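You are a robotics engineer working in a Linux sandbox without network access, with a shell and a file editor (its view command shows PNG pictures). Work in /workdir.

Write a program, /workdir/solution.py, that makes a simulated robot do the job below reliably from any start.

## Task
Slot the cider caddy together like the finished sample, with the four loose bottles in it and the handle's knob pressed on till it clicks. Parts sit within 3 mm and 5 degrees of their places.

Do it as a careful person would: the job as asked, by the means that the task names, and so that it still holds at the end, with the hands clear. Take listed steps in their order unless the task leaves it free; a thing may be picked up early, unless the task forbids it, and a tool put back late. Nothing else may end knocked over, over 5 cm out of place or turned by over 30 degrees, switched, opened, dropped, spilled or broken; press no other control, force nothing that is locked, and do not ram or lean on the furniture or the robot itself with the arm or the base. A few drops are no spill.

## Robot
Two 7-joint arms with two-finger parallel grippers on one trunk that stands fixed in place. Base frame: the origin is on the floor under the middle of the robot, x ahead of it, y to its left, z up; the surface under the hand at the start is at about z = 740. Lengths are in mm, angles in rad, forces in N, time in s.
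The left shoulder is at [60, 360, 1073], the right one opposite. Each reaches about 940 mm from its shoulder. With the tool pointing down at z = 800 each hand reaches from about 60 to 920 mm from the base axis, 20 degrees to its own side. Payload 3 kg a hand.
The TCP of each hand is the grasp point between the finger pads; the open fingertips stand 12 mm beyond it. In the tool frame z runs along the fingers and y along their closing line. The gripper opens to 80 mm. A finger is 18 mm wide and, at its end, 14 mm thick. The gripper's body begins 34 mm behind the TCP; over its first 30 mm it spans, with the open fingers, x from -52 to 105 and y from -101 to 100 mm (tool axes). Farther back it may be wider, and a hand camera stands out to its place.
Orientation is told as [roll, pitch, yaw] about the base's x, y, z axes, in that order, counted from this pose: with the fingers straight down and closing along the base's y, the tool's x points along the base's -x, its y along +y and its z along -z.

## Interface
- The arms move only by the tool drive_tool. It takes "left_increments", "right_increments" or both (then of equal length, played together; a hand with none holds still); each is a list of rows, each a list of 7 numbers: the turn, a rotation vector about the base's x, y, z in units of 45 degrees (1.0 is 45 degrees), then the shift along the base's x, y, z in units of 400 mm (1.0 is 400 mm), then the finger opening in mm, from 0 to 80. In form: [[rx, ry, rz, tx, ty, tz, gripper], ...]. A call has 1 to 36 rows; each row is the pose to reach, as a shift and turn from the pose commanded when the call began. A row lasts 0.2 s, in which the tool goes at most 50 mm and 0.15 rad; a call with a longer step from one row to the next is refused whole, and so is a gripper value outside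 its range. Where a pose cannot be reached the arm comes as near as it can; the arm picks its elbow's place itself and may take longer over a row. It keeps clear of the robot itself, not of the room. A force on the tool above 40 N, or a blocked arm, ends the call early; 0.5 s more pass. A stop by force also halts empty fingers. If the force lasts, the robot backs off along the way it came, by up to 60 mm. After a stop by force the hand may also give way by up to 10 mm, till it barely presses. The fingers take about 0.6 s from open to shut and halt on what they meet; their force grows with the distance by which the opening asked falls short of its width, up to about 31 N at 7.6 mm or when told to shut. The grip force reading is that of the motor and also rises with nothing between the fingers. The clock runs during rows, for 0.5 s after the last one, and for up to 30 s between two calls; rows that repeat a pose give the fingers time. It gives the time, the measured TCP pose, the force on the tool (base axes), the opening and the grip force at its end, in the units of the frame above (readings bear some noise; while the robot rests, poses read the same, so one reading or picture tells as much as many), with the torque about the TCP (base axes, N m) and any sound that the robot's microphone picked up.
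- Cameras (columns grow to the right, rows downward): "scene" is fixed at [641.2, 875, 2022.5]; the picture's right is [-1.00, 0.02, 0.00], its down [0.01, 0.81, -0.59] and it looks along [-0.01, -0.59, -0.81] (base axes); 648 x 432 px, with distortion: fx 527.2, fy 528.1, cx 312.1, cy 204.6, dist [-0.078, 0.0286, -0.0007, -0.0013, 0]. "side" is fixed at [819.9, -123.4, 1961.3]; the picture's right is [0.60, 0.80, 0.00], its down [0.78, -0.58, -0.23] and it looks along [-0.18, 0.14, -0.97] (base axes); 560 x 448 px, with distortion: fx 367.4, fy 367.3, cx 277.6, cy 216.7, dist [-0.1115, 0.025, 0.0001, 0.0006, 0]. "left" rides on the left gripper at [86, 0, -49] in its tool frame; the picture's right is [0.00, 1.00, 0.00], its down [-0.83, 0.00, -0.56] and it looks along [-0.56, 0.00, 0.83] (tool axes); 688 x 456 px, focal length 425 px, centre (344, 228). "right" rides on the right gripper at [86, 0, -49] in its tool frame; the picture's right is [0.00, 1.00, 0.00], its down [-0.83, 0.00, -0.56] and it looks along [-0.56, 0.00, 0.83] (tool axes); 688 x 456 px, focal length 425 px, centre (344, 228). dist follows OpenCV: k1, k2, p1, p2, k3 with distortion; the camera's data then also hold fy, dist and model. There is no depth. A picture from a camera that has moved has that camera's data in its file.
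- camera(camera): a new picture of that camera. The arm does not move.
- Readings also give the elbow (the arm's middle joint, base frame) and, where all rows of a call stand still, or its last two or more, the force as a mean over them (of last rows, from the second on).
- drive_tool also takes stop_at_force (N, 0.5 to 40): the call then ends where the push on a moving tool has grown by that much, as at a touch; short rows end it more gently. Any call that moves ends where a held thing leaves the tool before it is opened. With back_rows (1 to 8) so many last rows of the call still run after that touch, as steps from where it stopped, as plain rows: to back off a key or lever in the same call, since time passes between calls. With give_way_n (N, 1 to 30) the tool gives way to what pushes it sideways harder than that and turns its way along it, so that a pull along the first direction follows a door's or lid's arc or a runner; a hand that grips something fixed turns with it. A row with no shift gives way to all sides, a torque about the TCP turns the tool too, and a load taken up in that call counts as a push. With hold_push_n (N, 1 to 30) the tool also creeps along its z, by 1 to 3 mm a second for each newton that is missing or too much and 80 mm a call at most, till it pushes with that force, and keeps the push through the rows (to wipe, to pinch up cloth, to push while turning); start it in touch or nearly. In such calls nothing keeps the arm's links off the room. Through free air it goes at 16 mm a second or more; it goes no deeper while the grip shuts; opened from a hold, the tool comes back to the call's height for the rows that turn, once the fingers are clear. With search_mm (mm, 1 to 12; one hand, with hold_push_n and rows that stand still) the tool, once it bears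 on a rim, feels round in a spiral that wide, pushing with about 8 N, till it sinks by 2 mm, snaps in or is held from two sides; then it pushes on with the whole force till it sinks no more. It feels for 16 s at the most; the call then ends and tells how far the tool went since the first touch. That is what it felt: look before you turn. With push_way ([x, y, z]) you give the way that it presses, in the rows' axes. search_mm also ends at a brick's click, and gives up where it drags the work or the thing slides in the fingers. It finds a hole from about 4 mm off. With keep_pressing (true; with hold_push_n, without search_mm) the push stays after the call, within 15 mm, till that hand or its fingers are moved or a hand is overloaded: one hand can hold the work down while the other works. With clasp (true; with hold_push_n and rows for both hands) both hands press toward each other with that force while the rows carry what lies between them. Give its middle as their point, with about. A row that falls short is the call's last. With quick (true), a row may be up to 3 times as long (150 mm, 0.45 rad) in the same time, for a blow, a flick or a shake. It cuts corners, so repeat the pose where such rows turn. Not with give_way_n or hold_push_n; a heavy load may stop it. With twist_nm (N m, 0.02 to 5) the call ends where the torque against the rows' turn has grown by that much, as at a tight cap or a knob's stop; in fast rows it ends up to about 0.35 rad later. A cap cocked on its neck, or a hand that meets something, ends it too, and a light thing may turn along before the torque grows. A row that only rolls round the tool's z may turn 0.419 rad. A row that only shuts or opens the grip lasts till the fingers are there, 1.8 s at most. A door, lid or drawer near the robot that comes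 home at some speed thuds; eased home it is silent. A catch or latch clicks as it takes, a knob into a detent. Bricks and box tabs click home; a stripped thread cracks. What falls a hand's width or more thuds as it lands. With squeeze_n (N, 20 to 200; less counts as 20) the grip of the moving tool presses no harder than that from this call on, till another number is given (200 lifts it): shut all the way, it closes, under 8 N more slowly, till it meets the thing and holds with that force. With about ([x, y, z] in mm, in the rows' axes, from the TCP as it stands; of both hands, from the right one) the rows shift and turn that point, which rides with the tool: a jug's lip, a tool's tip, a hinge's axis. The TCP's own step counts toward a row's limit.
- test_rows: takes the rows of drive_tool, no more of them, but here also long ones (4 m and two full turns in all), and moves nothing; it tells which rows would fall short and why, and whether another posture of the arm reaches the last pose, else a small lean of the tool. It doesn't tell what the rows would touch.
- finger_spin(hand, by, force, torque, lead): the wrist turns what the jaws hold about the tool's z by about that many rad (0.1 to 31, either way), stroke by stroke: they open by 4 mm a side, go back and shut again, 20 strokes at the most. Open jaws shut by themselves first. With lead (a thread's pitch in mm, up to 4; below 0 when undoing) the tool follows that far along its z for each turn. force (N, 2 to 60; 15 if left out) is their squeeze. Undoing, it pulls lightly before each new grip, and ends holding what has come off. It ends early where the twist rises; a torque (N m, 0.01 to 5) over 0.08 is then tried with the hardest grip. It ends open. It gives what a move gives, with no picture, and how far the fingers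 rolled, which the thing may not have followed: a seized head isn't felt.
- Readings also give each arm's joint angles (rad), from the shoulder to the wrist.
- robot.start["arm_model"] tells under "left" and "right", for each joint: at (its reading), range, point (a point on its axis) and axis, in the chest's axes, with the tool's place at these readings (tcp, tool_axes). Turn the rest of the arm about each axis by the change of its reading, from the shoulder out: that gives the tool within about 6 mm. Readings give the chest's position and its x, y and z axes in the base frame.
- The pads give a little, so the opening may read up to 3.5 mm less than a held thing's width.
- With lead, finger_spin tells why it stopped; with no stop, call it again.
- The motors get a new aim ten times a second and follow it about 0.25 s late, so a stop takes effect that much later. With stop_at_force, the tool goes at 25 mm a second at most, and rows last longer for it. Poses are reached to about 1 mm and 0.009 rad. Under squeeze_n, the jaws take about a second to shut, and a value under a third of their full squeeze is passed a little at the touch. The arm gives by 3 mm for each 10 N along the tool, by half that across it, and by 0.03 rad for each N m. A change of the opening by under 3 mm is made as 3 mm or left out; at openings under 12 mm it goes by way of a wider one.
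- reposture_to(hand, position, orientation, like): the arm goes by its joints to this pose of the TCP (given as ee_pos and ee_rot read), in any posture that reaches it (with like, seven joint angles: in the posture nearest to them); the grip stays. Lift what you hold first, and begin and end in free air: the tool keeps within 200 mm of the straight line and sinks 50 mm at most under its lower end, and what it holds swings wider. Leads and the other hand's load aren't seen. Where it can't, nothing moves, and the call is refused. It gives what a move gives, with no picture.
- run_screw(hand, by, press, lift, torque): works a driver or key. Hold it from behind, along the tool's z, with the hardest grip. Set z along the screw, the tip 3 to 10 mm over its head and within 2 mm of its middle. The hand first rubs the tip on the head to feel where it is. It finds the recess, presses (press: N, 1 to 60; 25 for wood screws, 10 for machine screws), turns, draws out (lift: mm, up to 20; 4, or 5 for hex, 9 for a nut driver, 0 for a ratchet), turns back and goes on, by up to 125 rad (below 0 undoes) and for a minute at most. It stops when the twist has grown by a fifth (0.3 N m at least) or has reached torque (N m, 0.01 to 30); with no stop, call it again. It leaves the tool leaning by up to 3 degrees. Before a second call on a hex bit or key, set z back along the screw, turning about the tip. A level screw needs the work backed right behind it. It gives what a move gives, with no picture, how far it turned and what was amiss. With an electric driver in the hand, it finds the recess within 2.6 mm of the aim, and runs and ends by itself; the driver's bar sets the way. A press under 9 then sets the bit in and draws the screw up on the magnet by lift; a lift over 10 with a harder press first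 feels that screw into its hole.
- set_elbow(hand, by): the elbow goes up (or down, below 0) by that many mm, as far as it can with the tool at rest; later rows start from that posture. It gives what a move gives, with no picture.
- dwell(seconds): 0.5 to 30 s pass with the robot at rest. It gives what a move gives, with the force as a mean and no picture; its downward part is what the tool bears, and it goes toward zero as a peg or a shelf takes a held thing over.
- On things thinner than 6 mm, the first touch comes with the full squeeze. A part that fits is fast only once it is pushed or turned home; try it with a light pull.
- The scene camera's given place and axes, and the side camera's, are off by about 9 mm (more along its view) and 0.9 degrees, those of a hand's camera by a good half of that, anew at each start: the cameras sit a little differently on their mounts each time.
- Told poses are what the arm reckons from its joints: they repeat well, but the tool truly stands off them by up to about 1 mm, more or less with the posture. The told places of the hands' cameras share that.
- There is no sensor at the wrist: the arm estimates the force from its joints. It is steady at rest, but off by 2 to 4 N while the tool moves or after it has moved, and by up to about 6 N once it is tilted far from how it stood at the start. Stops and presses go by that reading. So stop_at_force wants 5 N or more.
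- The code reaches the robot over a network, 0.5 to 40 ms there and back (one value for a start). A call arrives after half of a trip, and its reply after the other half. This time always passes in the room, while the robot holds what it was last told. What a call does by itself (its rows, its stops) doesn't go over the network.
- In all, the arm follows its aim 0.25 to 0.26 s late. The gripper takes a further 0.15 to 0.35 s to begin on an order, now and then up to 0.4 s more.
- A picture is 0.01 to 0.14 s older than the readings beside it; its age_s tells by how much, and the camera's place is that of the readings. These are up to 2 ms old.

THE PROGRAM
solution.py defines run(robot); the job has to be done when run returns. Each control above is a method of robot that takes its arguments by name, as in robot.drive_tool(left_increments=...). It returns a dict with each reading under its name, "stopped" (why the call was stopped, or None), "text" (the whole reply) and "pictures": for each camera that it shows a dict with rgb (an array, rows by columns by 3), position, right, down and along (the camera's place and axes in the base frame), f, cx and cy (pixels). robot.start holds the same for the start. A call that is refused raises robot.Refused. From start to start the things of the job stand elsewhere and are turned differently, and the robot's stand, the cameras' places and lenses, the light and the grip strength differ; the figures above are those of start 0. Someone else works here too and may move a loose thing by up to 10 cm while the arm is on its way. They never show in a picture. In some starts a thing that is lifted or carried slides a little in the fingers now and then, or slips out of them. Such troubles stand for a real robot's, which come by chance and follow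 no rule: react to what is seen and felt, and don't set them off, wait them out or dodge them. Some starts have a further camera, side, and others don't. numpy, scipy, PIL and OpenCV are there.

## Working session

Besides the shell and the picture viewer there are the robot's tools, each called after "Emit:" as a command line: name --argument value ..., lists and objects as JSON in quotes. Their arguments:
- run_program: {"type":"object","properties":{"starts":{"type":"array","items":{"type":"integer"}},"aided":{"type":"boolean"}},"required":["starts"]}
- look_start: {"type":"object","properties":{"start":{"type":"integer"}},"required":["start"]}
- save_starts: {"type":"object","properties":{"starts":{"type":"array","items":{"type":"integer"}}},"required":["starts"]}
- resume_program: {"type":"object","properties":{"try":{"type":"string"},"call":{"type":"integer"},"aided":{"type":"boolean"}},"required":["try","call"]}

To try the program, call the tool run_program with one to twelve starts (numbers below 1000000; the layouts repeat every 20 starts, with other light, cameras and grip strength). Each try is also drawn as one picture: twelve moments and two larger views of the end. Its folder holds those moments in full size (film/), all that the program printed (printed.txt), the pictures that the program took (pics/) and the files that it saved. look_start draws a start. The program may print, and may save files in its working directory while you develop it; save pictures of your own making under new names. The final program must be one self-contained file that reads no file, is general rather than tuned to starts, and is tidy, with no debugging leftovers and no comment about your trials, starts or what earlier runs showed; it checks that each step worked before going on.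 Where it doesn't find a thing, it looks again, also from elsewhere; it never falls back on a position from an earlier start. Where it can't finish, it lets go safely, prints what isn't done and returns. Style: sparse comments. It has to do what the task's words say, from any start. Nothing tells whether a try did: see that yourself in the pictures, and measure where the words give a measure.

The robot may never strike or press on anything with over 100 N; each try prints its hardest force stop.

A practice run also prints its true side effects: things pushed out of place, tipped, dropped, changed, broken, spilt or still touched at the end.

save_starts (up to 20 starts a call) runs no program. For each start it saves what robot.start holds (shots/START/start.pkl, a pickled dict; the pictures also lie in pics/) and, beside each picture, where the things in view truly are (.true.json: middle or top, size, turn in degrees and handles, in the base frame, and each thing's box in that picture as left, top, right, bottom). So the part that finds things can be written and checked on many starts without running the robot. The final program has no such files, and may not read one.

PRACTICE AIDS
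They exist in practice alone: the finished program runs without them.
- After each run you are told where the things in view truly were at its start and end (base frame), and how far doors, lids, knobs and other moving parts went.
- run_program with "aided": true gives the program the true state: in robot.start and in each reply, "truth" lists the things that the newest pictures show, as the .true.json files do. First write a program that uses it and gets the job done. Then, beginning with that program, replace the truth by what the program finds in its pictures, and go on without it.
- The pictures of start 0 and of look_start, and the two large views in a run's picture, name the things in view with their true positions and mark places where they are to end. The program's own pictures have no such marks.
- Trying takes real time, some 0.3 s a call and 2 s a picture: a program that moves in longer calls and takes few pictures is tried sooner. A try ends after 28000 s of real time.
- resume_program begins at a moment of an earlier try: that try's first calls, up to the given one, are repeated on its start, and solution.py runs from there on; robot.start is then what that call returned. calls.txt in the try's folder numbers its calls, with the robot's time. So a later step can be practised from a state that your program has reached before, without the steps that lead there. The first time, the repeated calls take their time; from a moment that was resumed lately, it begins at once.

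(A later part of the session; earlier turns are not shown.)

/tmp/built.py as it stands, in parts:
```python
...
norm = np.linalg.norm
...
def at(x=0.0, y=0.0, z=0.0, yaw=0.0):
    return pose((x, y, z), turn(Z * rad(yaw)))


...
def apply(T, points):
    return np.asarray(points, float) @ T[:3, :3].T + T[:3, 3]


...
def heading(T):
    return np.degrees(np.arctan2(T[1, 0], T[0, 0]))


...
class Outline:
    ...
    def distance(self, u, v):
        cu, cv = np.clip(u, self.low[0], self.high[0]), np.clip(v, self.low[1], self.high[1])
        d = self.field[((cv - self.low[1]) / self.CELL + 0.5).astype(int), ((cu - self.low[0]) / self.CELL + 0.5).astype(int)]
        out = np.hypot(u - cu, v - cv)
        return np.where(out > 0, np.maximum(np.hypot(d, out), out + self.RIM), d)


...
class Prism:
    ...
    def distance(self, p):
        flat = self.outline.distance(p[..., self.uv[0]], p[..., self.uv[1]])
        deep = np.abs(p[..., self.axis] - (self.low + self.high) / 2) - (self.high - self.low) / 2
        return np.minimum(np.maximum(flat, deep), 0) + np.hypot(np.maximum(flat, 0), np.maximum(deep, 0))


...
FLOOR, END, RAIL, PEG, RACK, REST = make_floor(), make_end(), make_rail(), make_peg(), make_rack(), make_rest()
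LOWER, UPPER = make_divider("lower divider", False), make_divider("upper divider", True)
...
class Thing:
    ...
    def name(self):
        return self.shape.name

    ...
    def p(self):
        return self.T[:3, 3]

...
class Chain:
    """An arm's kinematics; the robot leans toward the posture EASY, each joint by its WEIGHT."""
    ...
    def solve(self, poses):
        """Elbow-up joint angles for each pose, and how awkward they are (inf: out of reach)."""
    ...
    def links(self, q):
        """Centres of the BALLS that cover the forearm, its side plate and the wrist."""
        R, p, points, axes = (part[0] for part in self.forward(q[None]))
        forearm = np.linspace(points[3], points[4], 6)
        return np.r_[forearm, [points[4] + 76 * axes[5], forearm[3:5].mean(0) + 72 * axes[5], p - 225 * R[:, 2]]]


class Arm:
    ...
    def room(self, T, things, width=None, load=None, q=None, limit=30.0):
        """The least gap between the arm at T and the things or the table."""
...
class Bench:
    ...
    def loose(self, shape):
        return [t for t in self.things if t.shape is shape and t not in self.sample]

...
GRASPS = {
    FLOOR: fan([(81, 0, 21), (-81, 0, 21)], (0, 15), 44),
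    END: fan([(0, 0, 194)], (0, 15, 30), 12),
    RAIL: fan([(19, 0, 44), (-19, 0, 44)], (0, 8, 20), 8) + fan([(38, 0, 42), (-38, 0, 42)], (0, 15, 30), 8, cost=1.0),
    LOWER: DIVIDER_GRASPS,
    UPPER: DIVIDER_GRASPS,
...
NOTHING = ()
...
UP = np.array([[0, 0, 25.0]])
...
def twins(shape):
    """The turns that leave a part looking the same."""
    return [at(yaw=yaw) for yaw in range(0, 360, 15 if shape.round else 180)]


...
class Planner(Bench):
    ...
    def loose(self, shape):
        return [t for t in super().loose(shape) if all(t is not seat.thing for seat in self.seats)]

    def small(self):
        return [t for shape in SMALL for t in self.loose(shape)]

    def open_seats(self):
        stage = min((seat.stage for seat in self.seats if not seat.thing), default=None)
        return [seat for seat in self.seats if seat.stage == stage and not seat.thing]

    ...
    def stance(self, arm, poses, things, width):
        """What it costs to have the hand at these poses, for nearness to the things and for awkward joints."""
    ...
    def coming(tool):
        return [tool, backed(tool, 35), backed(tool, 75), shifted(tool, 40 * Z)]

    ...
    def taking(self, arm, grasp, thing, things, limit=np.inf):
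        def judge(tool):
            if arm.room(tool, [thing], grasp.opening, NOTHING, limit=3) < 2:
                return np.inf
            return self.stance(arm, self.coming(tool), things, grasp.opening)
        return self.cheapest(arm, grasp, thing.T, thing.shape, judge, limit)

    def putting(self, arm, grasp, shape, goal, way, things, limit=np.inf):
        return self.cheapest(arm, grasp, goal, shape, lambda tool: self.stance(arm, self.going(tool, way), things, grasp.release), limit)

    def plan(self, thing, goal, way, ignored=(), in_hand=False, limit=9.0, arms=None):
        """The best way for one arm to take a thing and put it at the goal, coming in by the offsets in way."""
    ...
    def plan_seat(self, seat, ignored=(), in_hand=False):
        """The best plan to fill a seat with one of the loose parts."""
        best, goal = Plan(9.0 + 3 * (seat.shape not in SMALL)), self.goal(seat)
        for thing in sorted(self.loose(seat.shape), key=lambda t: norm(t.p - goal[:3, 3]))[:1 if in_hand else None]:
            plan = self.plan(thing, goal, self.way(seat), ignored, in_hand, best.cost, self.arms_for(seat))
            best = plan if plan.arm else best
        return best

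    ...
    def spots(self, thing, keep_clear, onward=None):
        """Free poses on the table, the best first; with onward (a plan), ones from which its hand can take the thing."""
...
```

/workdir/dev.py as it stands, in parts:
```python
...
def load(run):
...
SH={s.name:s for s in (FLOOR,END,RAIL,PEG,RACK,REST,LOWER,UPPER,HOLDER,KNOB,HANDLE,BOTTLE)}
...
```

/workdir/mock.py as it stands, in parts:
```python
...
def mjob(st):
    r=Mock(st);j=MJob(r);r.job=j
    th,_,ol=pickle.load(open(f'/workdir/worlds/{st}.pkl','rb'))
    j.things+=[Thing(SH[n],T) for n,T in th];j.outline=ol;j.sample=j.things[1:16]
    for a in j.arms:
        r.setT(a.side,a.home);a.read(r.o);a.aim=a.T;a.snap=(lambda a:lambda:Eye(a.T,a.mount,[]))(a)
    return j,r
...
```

View /workdir/v/a.png

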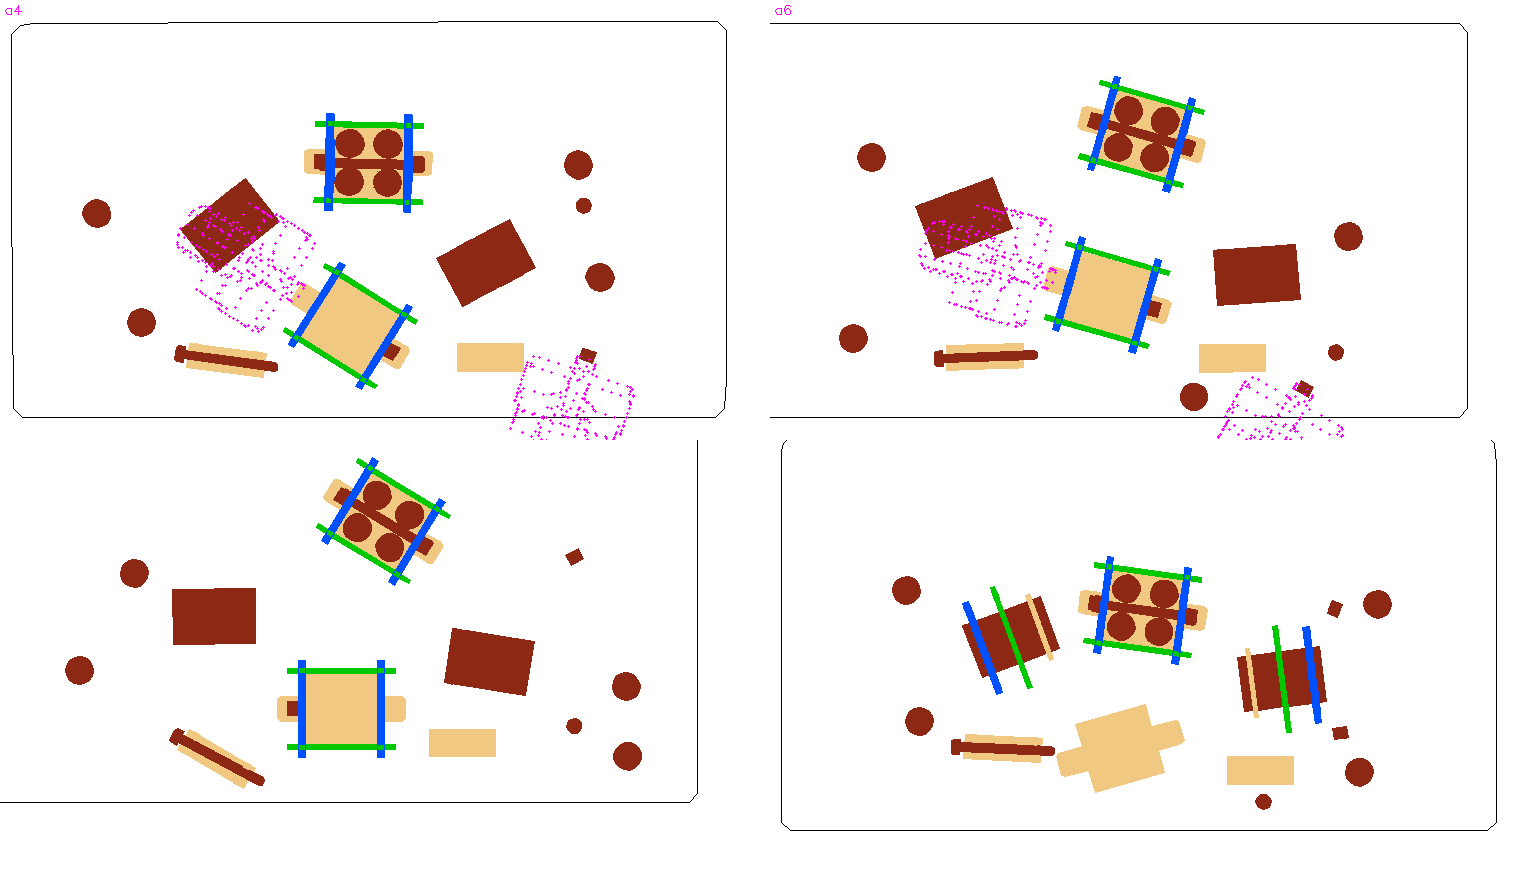

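```bash
cd /workdir && cat > t8.py <<'E'
from mock import *
j,r=mjob(17);j.floor=j.things[0]
d=j.loose(LOWER)[0];a=j.left
oth=[t for t in j.things if t is not d]
for g in GRASPS[LOWER]:
    for tw in twins(LOWER):
        T=d.T@tw@g.T;rs=[(round(a.room(T,[t],g.opening,NOTHING)),t.name+('*' if t in j.sample else '')) for t in oth]
        m=sorted(rs)[:2]
        if m[0][0]>-4: print((tw@g.T)[:3,3].round(),T[:3,2].round(1),m,a.chain.solve([T])[1],j.stance(a,j.coming(T),oth,g.opening))
def stuck(s):
    th,_,ol=pickle.load(open(f'/tmp/stuck{s}.pkl','rb'))
    j,r=mjob(s);del j.things[:];j.things+=[Thing(SH[n],T) for n,T in th];j.sample=j.things[1:16]
    j.floor=j.things[0];j.site=j.floor.T;j.laid=True
    for q in j.seats:
        for t in j.loose(q.shape):
            if norm(t.middle-apply(j.floor.T@q.T,q.shape.middle))<6: q.thing=t;break
    return j
j=stuck(8);seat=j.open_seats()[0];p=j.plan_seat(seat,j.small(),True);print(seat.shape.name,p.cost,p.arm and p.arm.side,p.grasp and p.grasp.T[:3,2])
t=j.loose(PEG)[0];others=[x for x in j.things if x is not t];print(t.p)
for spot in j.spots(t,[],p): print(spot[:3,3],heading(spot),j.taking(p.arm,p.grasp,Thing(PEG,spot),others)[0],j.plan(t,spot,UP,limit=12).cost)
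E
python3 t8.py
```

```text
[21.  0. 53.] [-0.  0. -1.] [(1, 'handle*'), (3, 'end')] [1.94] inf
[20.  0. 53.] [ 0.2  0.1 -1. ] [(1, 'handle*'), (2, 'end*')] [0.07] inf
[-20.   0.  53.] [-0.2 -0.1 -1. ] [(0, 'handle*'), (2, 'end*')] [inf] inf
[22.  0. 53.] [-0.2 -0.1 -1. ] [(3, 'end'), (16, 'handle*')] [inf] inf
[-19.   0.  52.] [-0.5 -0.2 -0.9] [(3, 'end'), (7, 'handle*')] [inf] inf
[23.  0. 52.] [-0.5 -0.2 -0.9] [(3, 'end'), (17, 'rack')] [inf] inf
[21. -0. 53.] [-0.  0. -1.] [(0, 'handle*'), (3, 'end')] [2.15] inf
[22. -0. 53.] [-0.2 -0.1 -1. ] [(3, 'end'), (7, 'handle*')] [inf] inf
[-20.   0.  53.] [-0.2 -0.1 -1. ] [(0, 'handle*'), (2, 'end*')] [inf] inf
[20. -0. 53.] [ 0.2  0.1 -1. ] [(0, 'handle*'), (1, 'end*')] [0.31] inf
[23. -0. 52.] [-0.5 -0.2 -0.9] [(3, 'end'), (17, 'handle*')] [inf] inf
[-19.   0.  52.] [-0.5 -0.2 -0.9] [(3, 'end'), (8, 'end*')] [inf] inf
[42.  0. 53.] [-0.  0. -1.] [(3, 'end'), (11, 'handle*')] [inf] inf
[41.  0. 53.] [ 0.2  0.1 -1. ] [(3, 'end'), (4, 'handle*')] [0.76] inf
[43.  0. 53.] [-0.2 -0.1 -1. ] [(3, 'end'), (19, 'rack')] [inf] inf
[40.  0. 52.] [ 0.5  0.2 -0.9] [(0, 'end*'), (3, 'end')] [0.16] inf
[-40.   0.  52.] [-0.5 -0.2 -0.9] [(-1, 'end*'), (3, 'end')] [inf] inf
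[44.  0. 52.] [-0.5 -0.2 -0.9] [(3, 'end'), (17, 'rack')] [inf] inf
[-39.   0.  52.] [-0.6 -0.2 -0.7] [(3, 'end'), (4, 'end*')] [inf] inf
[45.  0. 52.] [-0.6 -0.2 -0.7] [(3, 'end'), (14, 'rail')] [inf] inf
[42. -0. 53.] [-0.  0. -1.] [(3, 'end'), (7, 'handle*')] [inf] inf
[43. -0. 53.] [-0.2 -0.1 -1. ] [(3, 'end'), (15, 'handle*')] [inf] inf
[41. -0. 53.] [ 0.2  0.1 -1. ] [(3, 'end'), (3, 'handle*')] [1.03] inf
[44. -0. 52.] [-0.5 -0.2 -0.9] [(3, 'end'), (17, 'rack')] [inf] inf
[-40.   0.  52.] [-0.5 -0.2 -0.9] [(-2, 'end*'), (3, 'end')] [inf] inf
[40. -0. 52.] [ 0.5  0.2 -0.9] [(-1, 'end*'), (3, 'end')] [0.04] inf
[45. -0. 52.] [-0.6 -0.2 -0.7] [(3, 'end'), (14, 'rail')] [inf] inf
[-39.   0.  52.] [-0.6 -0.2 -0.7] [(3, 'end'), (4, 'end*')] [inf] inf
[52.  0. 54.] [-0.  0. -1.] [(3, 'end'), (16, 'handle*')] [inf] inf
[51.  0. 54.] [ 0.3  0.1 -0.9] [(3, 'end'), (5, 'handle*')] [0.66] inf
[53.  0. 54.] [-0.3 -0.1 -0.9] [(3, 'end'), (21, 'rack')] [inf] inf
[49.  0. 53.] [ 0.6  0.2 -0.8] [(-2, 'end*'), (3, 'end')] [0.88] inf
[-49.   0.  53.] [-0.6 -0.2 -0.8] [(-2, 'end*'), (3, 'end')] [inf] inf
[55.  0. 53.] [-0.6 -0.2 -0.8] [(3, 'end'), (16, 'rail')] [inf] inf
[55.  0. 52.] [-0.8 -0.3 -0.6] [(3, 'end'), (5, 'rail')] [inf] inf
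[-55.   0.  52.] [ 0.8  0.3 -0.6] [(-3, 'end*'), (1, 'rail*')] [0.66] inf
[52. -0. 54.] [-0.  0. -1.] [(3, 'end'), (7, 'handle*')] [inf] inf
[53. -0. 54.] [-0.3 -0.1 -0.9] [(3, 'end'), (20, 'handle*')] [inf] inf
[51. -0. 54.] [ 0.3  0.1 -0.9] [(3, 'end'), (5, 'end*')] [0.93] inf
[55. -0. 53.] [-0.6 -0.2 -0.8] [(3, 'end'), (16, 'rail')] [inf] inf
[-49.   0.  53.] [-0.6 -0.2 -0.8] [(-2, 'end*'), (3, 'end')] [inf] inf
[49. -0. 53.] [ 0.6  0.2 -0.8] [(-3, 'end*'), (3, 'end')] [0.19] inf
[-55.   0.  52.] [ 0.8  0.3 -0.6] [(-2, 'end*'), (1, 'rail*')] [inf] inf
[55. -0. 52.] [-0.8 -0.3 -0.6] [(3, 'end'), (5, 'rail')] [inf] inf
[-49.   0.  52.] [-0.8 -0.3 -0.6] [(3, 'end'), (4, 'end*')] [inf] inf
peg 4.868048357764565 right [-0.   -0.86 -0.52]
[ 938.22 -344.01  739.9 ]
[ 564. -272.  740.] 59.99999999999999 1.8822063278240417 12
[ 720. -332.  740.] 59.99999999999999 1.4430814240025407 12
[ 552. -344.  740.] 0.0 0.22526962675287432 12
[ 816. -368.  740.] 40.0 0.775332566724755 12
[ 648. -284.  740.] 59.99999999999999 1.2522310547100306 12
[540. -44. 740.] 80.0 1.1781879562438975 12
[ 540. -512.  740.] 180.0 0.1826883219713976 12
[ 528. -212.  740.] 40.0 0.6469793498540642 12
[ 528. -140.  740.] 59.99999999999999 1.0373008282329346 12
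[ 636. -404.  740.] 20.0 2.267032668821125 12
[540.  52. 740.] 80.0 0.9756170431944348 12
[528. 124. 740.] 80.0 0.8625081473184508 12
[ 636. -512.  740.] 160.0 0.2580607545903529 12
[ 756. -368.  740.] 40.0 0.8541304649533842 12
[ 528. -392.  740.] 0.0 0.2818837737062398 12
[ 564. -272.  740.] 59.99999999999999 1.8822063278240417 12
[ 684. -368.  740.] 20.0 0.5398454116055068 12
[ 852. -344.  740.] 59.99999999999999 1.134715003158502 12
[528. 172. 740.] 100.0 1.171491539820981 12
[ 840. -440.  740.] 0.0 inf 12
[ 624. -248.  740.] 59.99999999999999 3.3198359683891403 12
[ 720. -308.  740.] 59.99999999999999 1.4332894966772356 12
[528. -80. 740.] 80.0 1.5695322374666998 12
[ 792. -500.  740.] -140.0 inf 12
```

```bash
cd /workdir && cat > t8.py <<'E'
from mock import *
def stuck(s):
    th,_,ol=pickle.load(open(f'/tmp/stuck{s}.pkl','rb'))
    j,r=mjob(s);del j.things[:];j.things+=[Thing(SH[n],T) for n,T in th];j.sample=j.things[1:16]
    j.floor=j.things[0];j.site=j.floor.T;j.laid=True
    for q in j.seats:
        for t in j.loose(q.shape):
            if norm(t.middle-apply(j.floor.T@q.T,q.shape.middle))<6: q.thing=t;break
    return j
if __name__=='__main__':
  j=stuck(8);t=j.loose(PEG)[0];others=[x for x in j.things if x is not t];a=j.right;print(heading(t.T))
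  for g in GRASPS[PEG]:
    for tw in twins(PEG):
        T=t.T@tw@g.T
        if T[0,2]>.2: q,aw=a.chain.solve(j.coming(T));print(g.width,T[:3,2],T[:3,0],aw,q[0],a.room(T,others,g.opening,NOTHING))
  for s in range(20):
    j,r=mjob(s);print(s,[(t.name[:3],t.p[:2].round().tolist(),int(min(norm((t.p-a.chain.shoulder)[:2]) for a in j.arms))) for t in j.things[16:] if min(norm((t.p-a.chain.shoulder)[:2]) for a in j.arms)>760])
E
python3 t8.py
```

```text
120.28594135897754
26 [ 0.3   0.17 -0.94] [-0.81 -0.47 -0.34] [inf inf inf inf] [-0.28  1.19  0.41  1.04 -0.3   0.7  -0.49] 30.0
26 [ 0.3   0.17 -0.94] [0.81 0.47 0.34] [inf inf inf inf] [-0.46  1.27  0.66  1.08 -0.65  0.73 -3.5 ] 30.0
26 [ 0.56  0.32 -0.77] [-0.66 -0.39 -0.64] [3.57 2.34 1.28 2.76] [-0.29  1.46  0.62  0.79 -0.21  0.42 -0.73] 19.021506033292326
26 [ 0.56  0.32 -0.77] [0.66 0.39 0.64] [ inf  inf 2.37  inf] [-0.38  1.55  0.85  0.77 -0.59  0.47 -3.73] 29.60383937354436
26 [ 0.53  0.31 -0.79] [-0.68 -0.4  -0.62] [ inf 2.33 1.22 3.06] [-0.23  1.5   0.56  0.66 -0.17  0.52 -0.73] 25.37506997043988
26 [ 0.53  0.31 -0.79] [0.68 0.4  0.62] [ inf  inf 2.14  inf] [-0.4   1.51  0.83  0.82 -0.61  0.49 -3.69] 30.0
26 [ 0.57  0.33 -0.75] [-0.65 -0.38 -0.66] [ inf 2.51 1.43 2.97] [-0.27  1.49  0.62  0.74 -0.19  0.44 -0.75] 20.354832987682244
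26 [ 0.57  0.33 -0.75] [0.65 0.38 0.66] [ inf  inf 2.26  inf] [-0.43  1.53  0.88  0.86 -0.65  0.43 -3.7 ] 30.0
26 [ 0.6   0.35 -0.72] [-0.62 -0.36 -0.69] [3.92 2.72 1.69 3.14] [-0.31  1.49  0.68  0.78 -0.21  0.37 -0.79] 15.40181776362158
26 [ 0.6   0.35 -0.72] [0.62 0.36 0.69] [ inf  inf 2.45  inf] [-0.47  1.56  0.93  0.89 -0.69  0.37 -3.71] 30.0
26 [ 0.74  0.43 -0.52] [-0.44 -0.26 -0.86] [ inf 4.12 3.49 4.38] [-0.46  1.66  1.05  0.88 -0.34  0.16 -1.03] -14.050101822122429
26 [ 0.74  0.43 -0.52] [0.44 0.26 0.86] [inf inf inf inf] [-0.57  1.76  1.21  0.94 -0.82  0.19 -3.9 ] 7.786205768585205
26 [ 0.77  0.45 -0.45] [-0.39 -0.23 -0.89] [ inf  inf 3.85  inf] [-0.49  1.73  1.17  0.89 -0.37  0.13 -1.13] -22.235541682738358
26 [ 0.77  0.45 -0.45] [0.39 0.23 0.89] [inf inf inf inf] [-0.59  1.84  1.32  0.94 -0.85  0.16 -3.99] -3.0
26 [ 0.53  0.31 -0.79] [-0.68 -0.4  -0.62] [3.18 2.01 0.98 2.4 ] [-0.31  1.42  0.6   0.85 -0.23  0.43 -0.69] 25.375167022233654
26 [ 0.53  0.31 -0.79] [0.68 0.4  0.62] [inf inf 2.4 inf] [-0.3   1.56  0.8   0.64 -0.5   0.55 -3.76] 30.0
26 [ 0.57  0.33 -0.75] [-0.65 -0.38 -0.66] [3.33 2.21 1.35 2.57] [-0.34  1.43  0.65  0.89 -0.25  0.37 -0.72] 20.354930039476017
26 [ 0.57  0.33 -0.75] [0.65 0.38 0.66] [ inf  inf 2.51  inf] [-0.35  1.57  0.85  0.71 -0.55  0.48 -3.77] 30.0
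26 [ 0.6   0.35 -0.72] [-0.62 -0.36 -0.69] [3.53 2.45 1.72 2.78] [-0.38  1.45  0.71  0.92 -0.28  0.31 -0.75] 15.401914815415353
26 [ 0.6   0.35 -0.72] [0.62 0.36 0.69] [ inf  inf 2.64  inf] [-0.38  1.59  0.91  0.75 -0.59  0.42 -3.78] 30.0
26 [ 0.74  0.43 -0.52] [-0.44 -0.26 -0.86] [ inf 3.9  3.49 4.12] [-0.53  1.65  1.06  0.99 -0.43  0.12 -0.97] -14.050004770328655
26 [ 0.74  0.43 -0.52] [0.44 0.26 0.86] [inf inf inf inf] [-0.5   1.77  1.23  0.83 -0.74  0.22 -3.98] 13.550829887390137
26 [ 0.77  0.45 -0.45] [-0.39 -0.23 -0.89] [ inf  inf 3.81  inf] [-0.56  1.73  1.17  0.99 -0.46  0.1  -1.06] -22.235444630944585
26 [ 0.77  0.45 -0.45] [0.39 0.23 0.89] [inf inf inf inf] [-0.51  1.84  1.33  0.84 -0.75  0.19 -4.08] 3.25
20 [ 0.32 -0.56 -0.76] [-0.39  0.66 -0.64] [inf inf inf inf] [ 0.17  1.22 -0.1   1.03 -0.68  0.86  1.6 ] 18.86209758169889
20 [ 0.32 -0.56 -0.76] [ 0.39 -0.66  0.64] [inf inf inf inf] [ 0.05  1.22  0.09  1.   -0.92  0.92 -1.48] 29.66055668550507
0 [('bot', [775.0, -52.0], 778)]
1 [('bot', [812.0, -71.0], 805), ('bot', [810.0, 586.0], 783)]
2 [('end', [852.0, 281.0], 795), ('rai', [820.0, 236.0], 769), ('rac', [820.0, 236.0], 769)]
3 []
4 [('bot', [851.0, -351.0], 790)]
5 [('peg', [843.0, -283.0], 786)]
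6 [('bot', [864.0, 516.0], 819)]
7 [('bot', [852.0, -268.0], 796)]
8 [('end', [843.0, 367.0], 783), ('rai', [843.0, 311.0], 785), ('low', [843.0, 256.0], 790), ('rac', [830.0, 311.0], 771), ('bot', [908.0, 457.0], 854), ('peg', [938.0, -344.0], 878)]
9 [('bot', [850.0, 479.0], 799)]
10 [('low', [791.0, 129.0], 766)]
11 []
12 [('bot', [893.0, 377.0], 832), ('bot', [893.0, 377.0], 832)]
13 []
14 [('bot', [862.0, 366.0], 802)]
15 [('rac', [852.0, -274.0], 796), ('upp', [862.0, -220.0], 814), ('rai', [852.0, -275.0], 796), ('end', [842.0, -329.0], 782), ('bot', [845.0, 441.0], 789)]
16 []
17 [('low', [811.0, 211.0], 765), ('bot', [877.0, 453.0], 822), ('bot', [853.0, -404.0], 793), ('peg', [844.0, -326.0], 784)]
18 []
19 [('upp', [780.0, -67.0], 777), ('bot', [838.0, 545.0], 799)]
```

```bash
cd /workdir && cat > t9.py <<'E'
from t8 import *
j=stuck(8);t=j.loose(PEG)[0];others=[x for x in j.things if x is not t];a=j.right
for g in GRASPS[PEG]:
    c=j.taking(a,g,t,others)[0]
    if c<99: print(g.T[:3,3],g.T[:3,2],g.cost,c,j.putting(a,g,PEG,at(552,-344,740,0),UP,others)[0])
g=GRASPS[PEG][5]
for tw in twins(PEG):
  for g in GRASPS[PEG][5:7]:
    P=j.coming(t.T@tw@g.T);q,aw=a.chain.solve(P)
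    if np.isfinite(aw).all():
        for T,qq in zip(P,q): print(a.room(T,others,g.opening,NOTHING,qq),a.room(T,others,g.opening,NOTHING),a.chain.links(qq)[:,2]-740-Chain.BALLS,[x.distance(a.chain.links(qq)).min() for x in j.loose(RACK)])
E
python3 t9.py
```

```text
(no output)
```

```bash
cd /workdir && cat > t9.py <<'E'
from t8 import *
j=stuck(8);t=j.loose(PEG)[0];others=[x for x in j.things if x is not t];a=j.right
for tw in twins(PEG):
  for g in GRASPS[PEG]:
    P=j.coming(t.T@tw@g.T);q,aw=a.chain.solve(P)
    if np.isfinite(aw).all():
        print(g.T[:3,3],a.room(P[0],[t],g.opening,NOTHING,limit=3),[(round(a.room(T,others,g.opening,NOTHING,qq)),round(a.room(T,others,g.opening,NOTHING))) for T,qq in zip(P,q)],a.chain.links(q[0]).round()[-4:].tolist())
E
python3 t9.py
```

```text
[-0.   -2.57 45.06] 3 [(-11, 19), (-5, 30), (21, 30), (18, 30)] [[748.0, -387.0, 901.0], [753.0, -318.0, 934.0], [643.0, -328.0, 974.0], [811.0, -418.0, 957.0]]
[-0.    3.22 47.88] 3 [(-14, 15), (-15, 30), (8, 30), (10, 30)] [[747.0, -383.0, 893.0], [753.0, -317.0, 931.0], [643.0, -328.0, 971.0], [806.0, -421.0, 950.0]]
[-0.   -8.46 48.15] 3 [(-9, 25), (3, 30), (30, 30), (24, 30)] [[746.0, -391.0, 909.0], [750.0, -321.0, 939.0], [640.0, -331.0, 981.0], [811.0, -418.0, 965.0]]
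[-0.   -8.62 48.02] 3 [(-18, 20), (-8, 30), (20, 30), (14, 30)] [[741.0, -392.0, 901.0], [745.0, -323.0, 933.0], [636.0, -336.0, 977.0], [803.0, -422.0, 958.0]]
[-0.   -8.78 47.88] 3 [(-25, 15), (-20, 30), (7, 30), (4, 30)] [[736.0, -392.0, 892.0], [740.0, -325.0, 928.0], [633.0, -340.0, 973.0], [795.0, -427.0, 950.0]]
```

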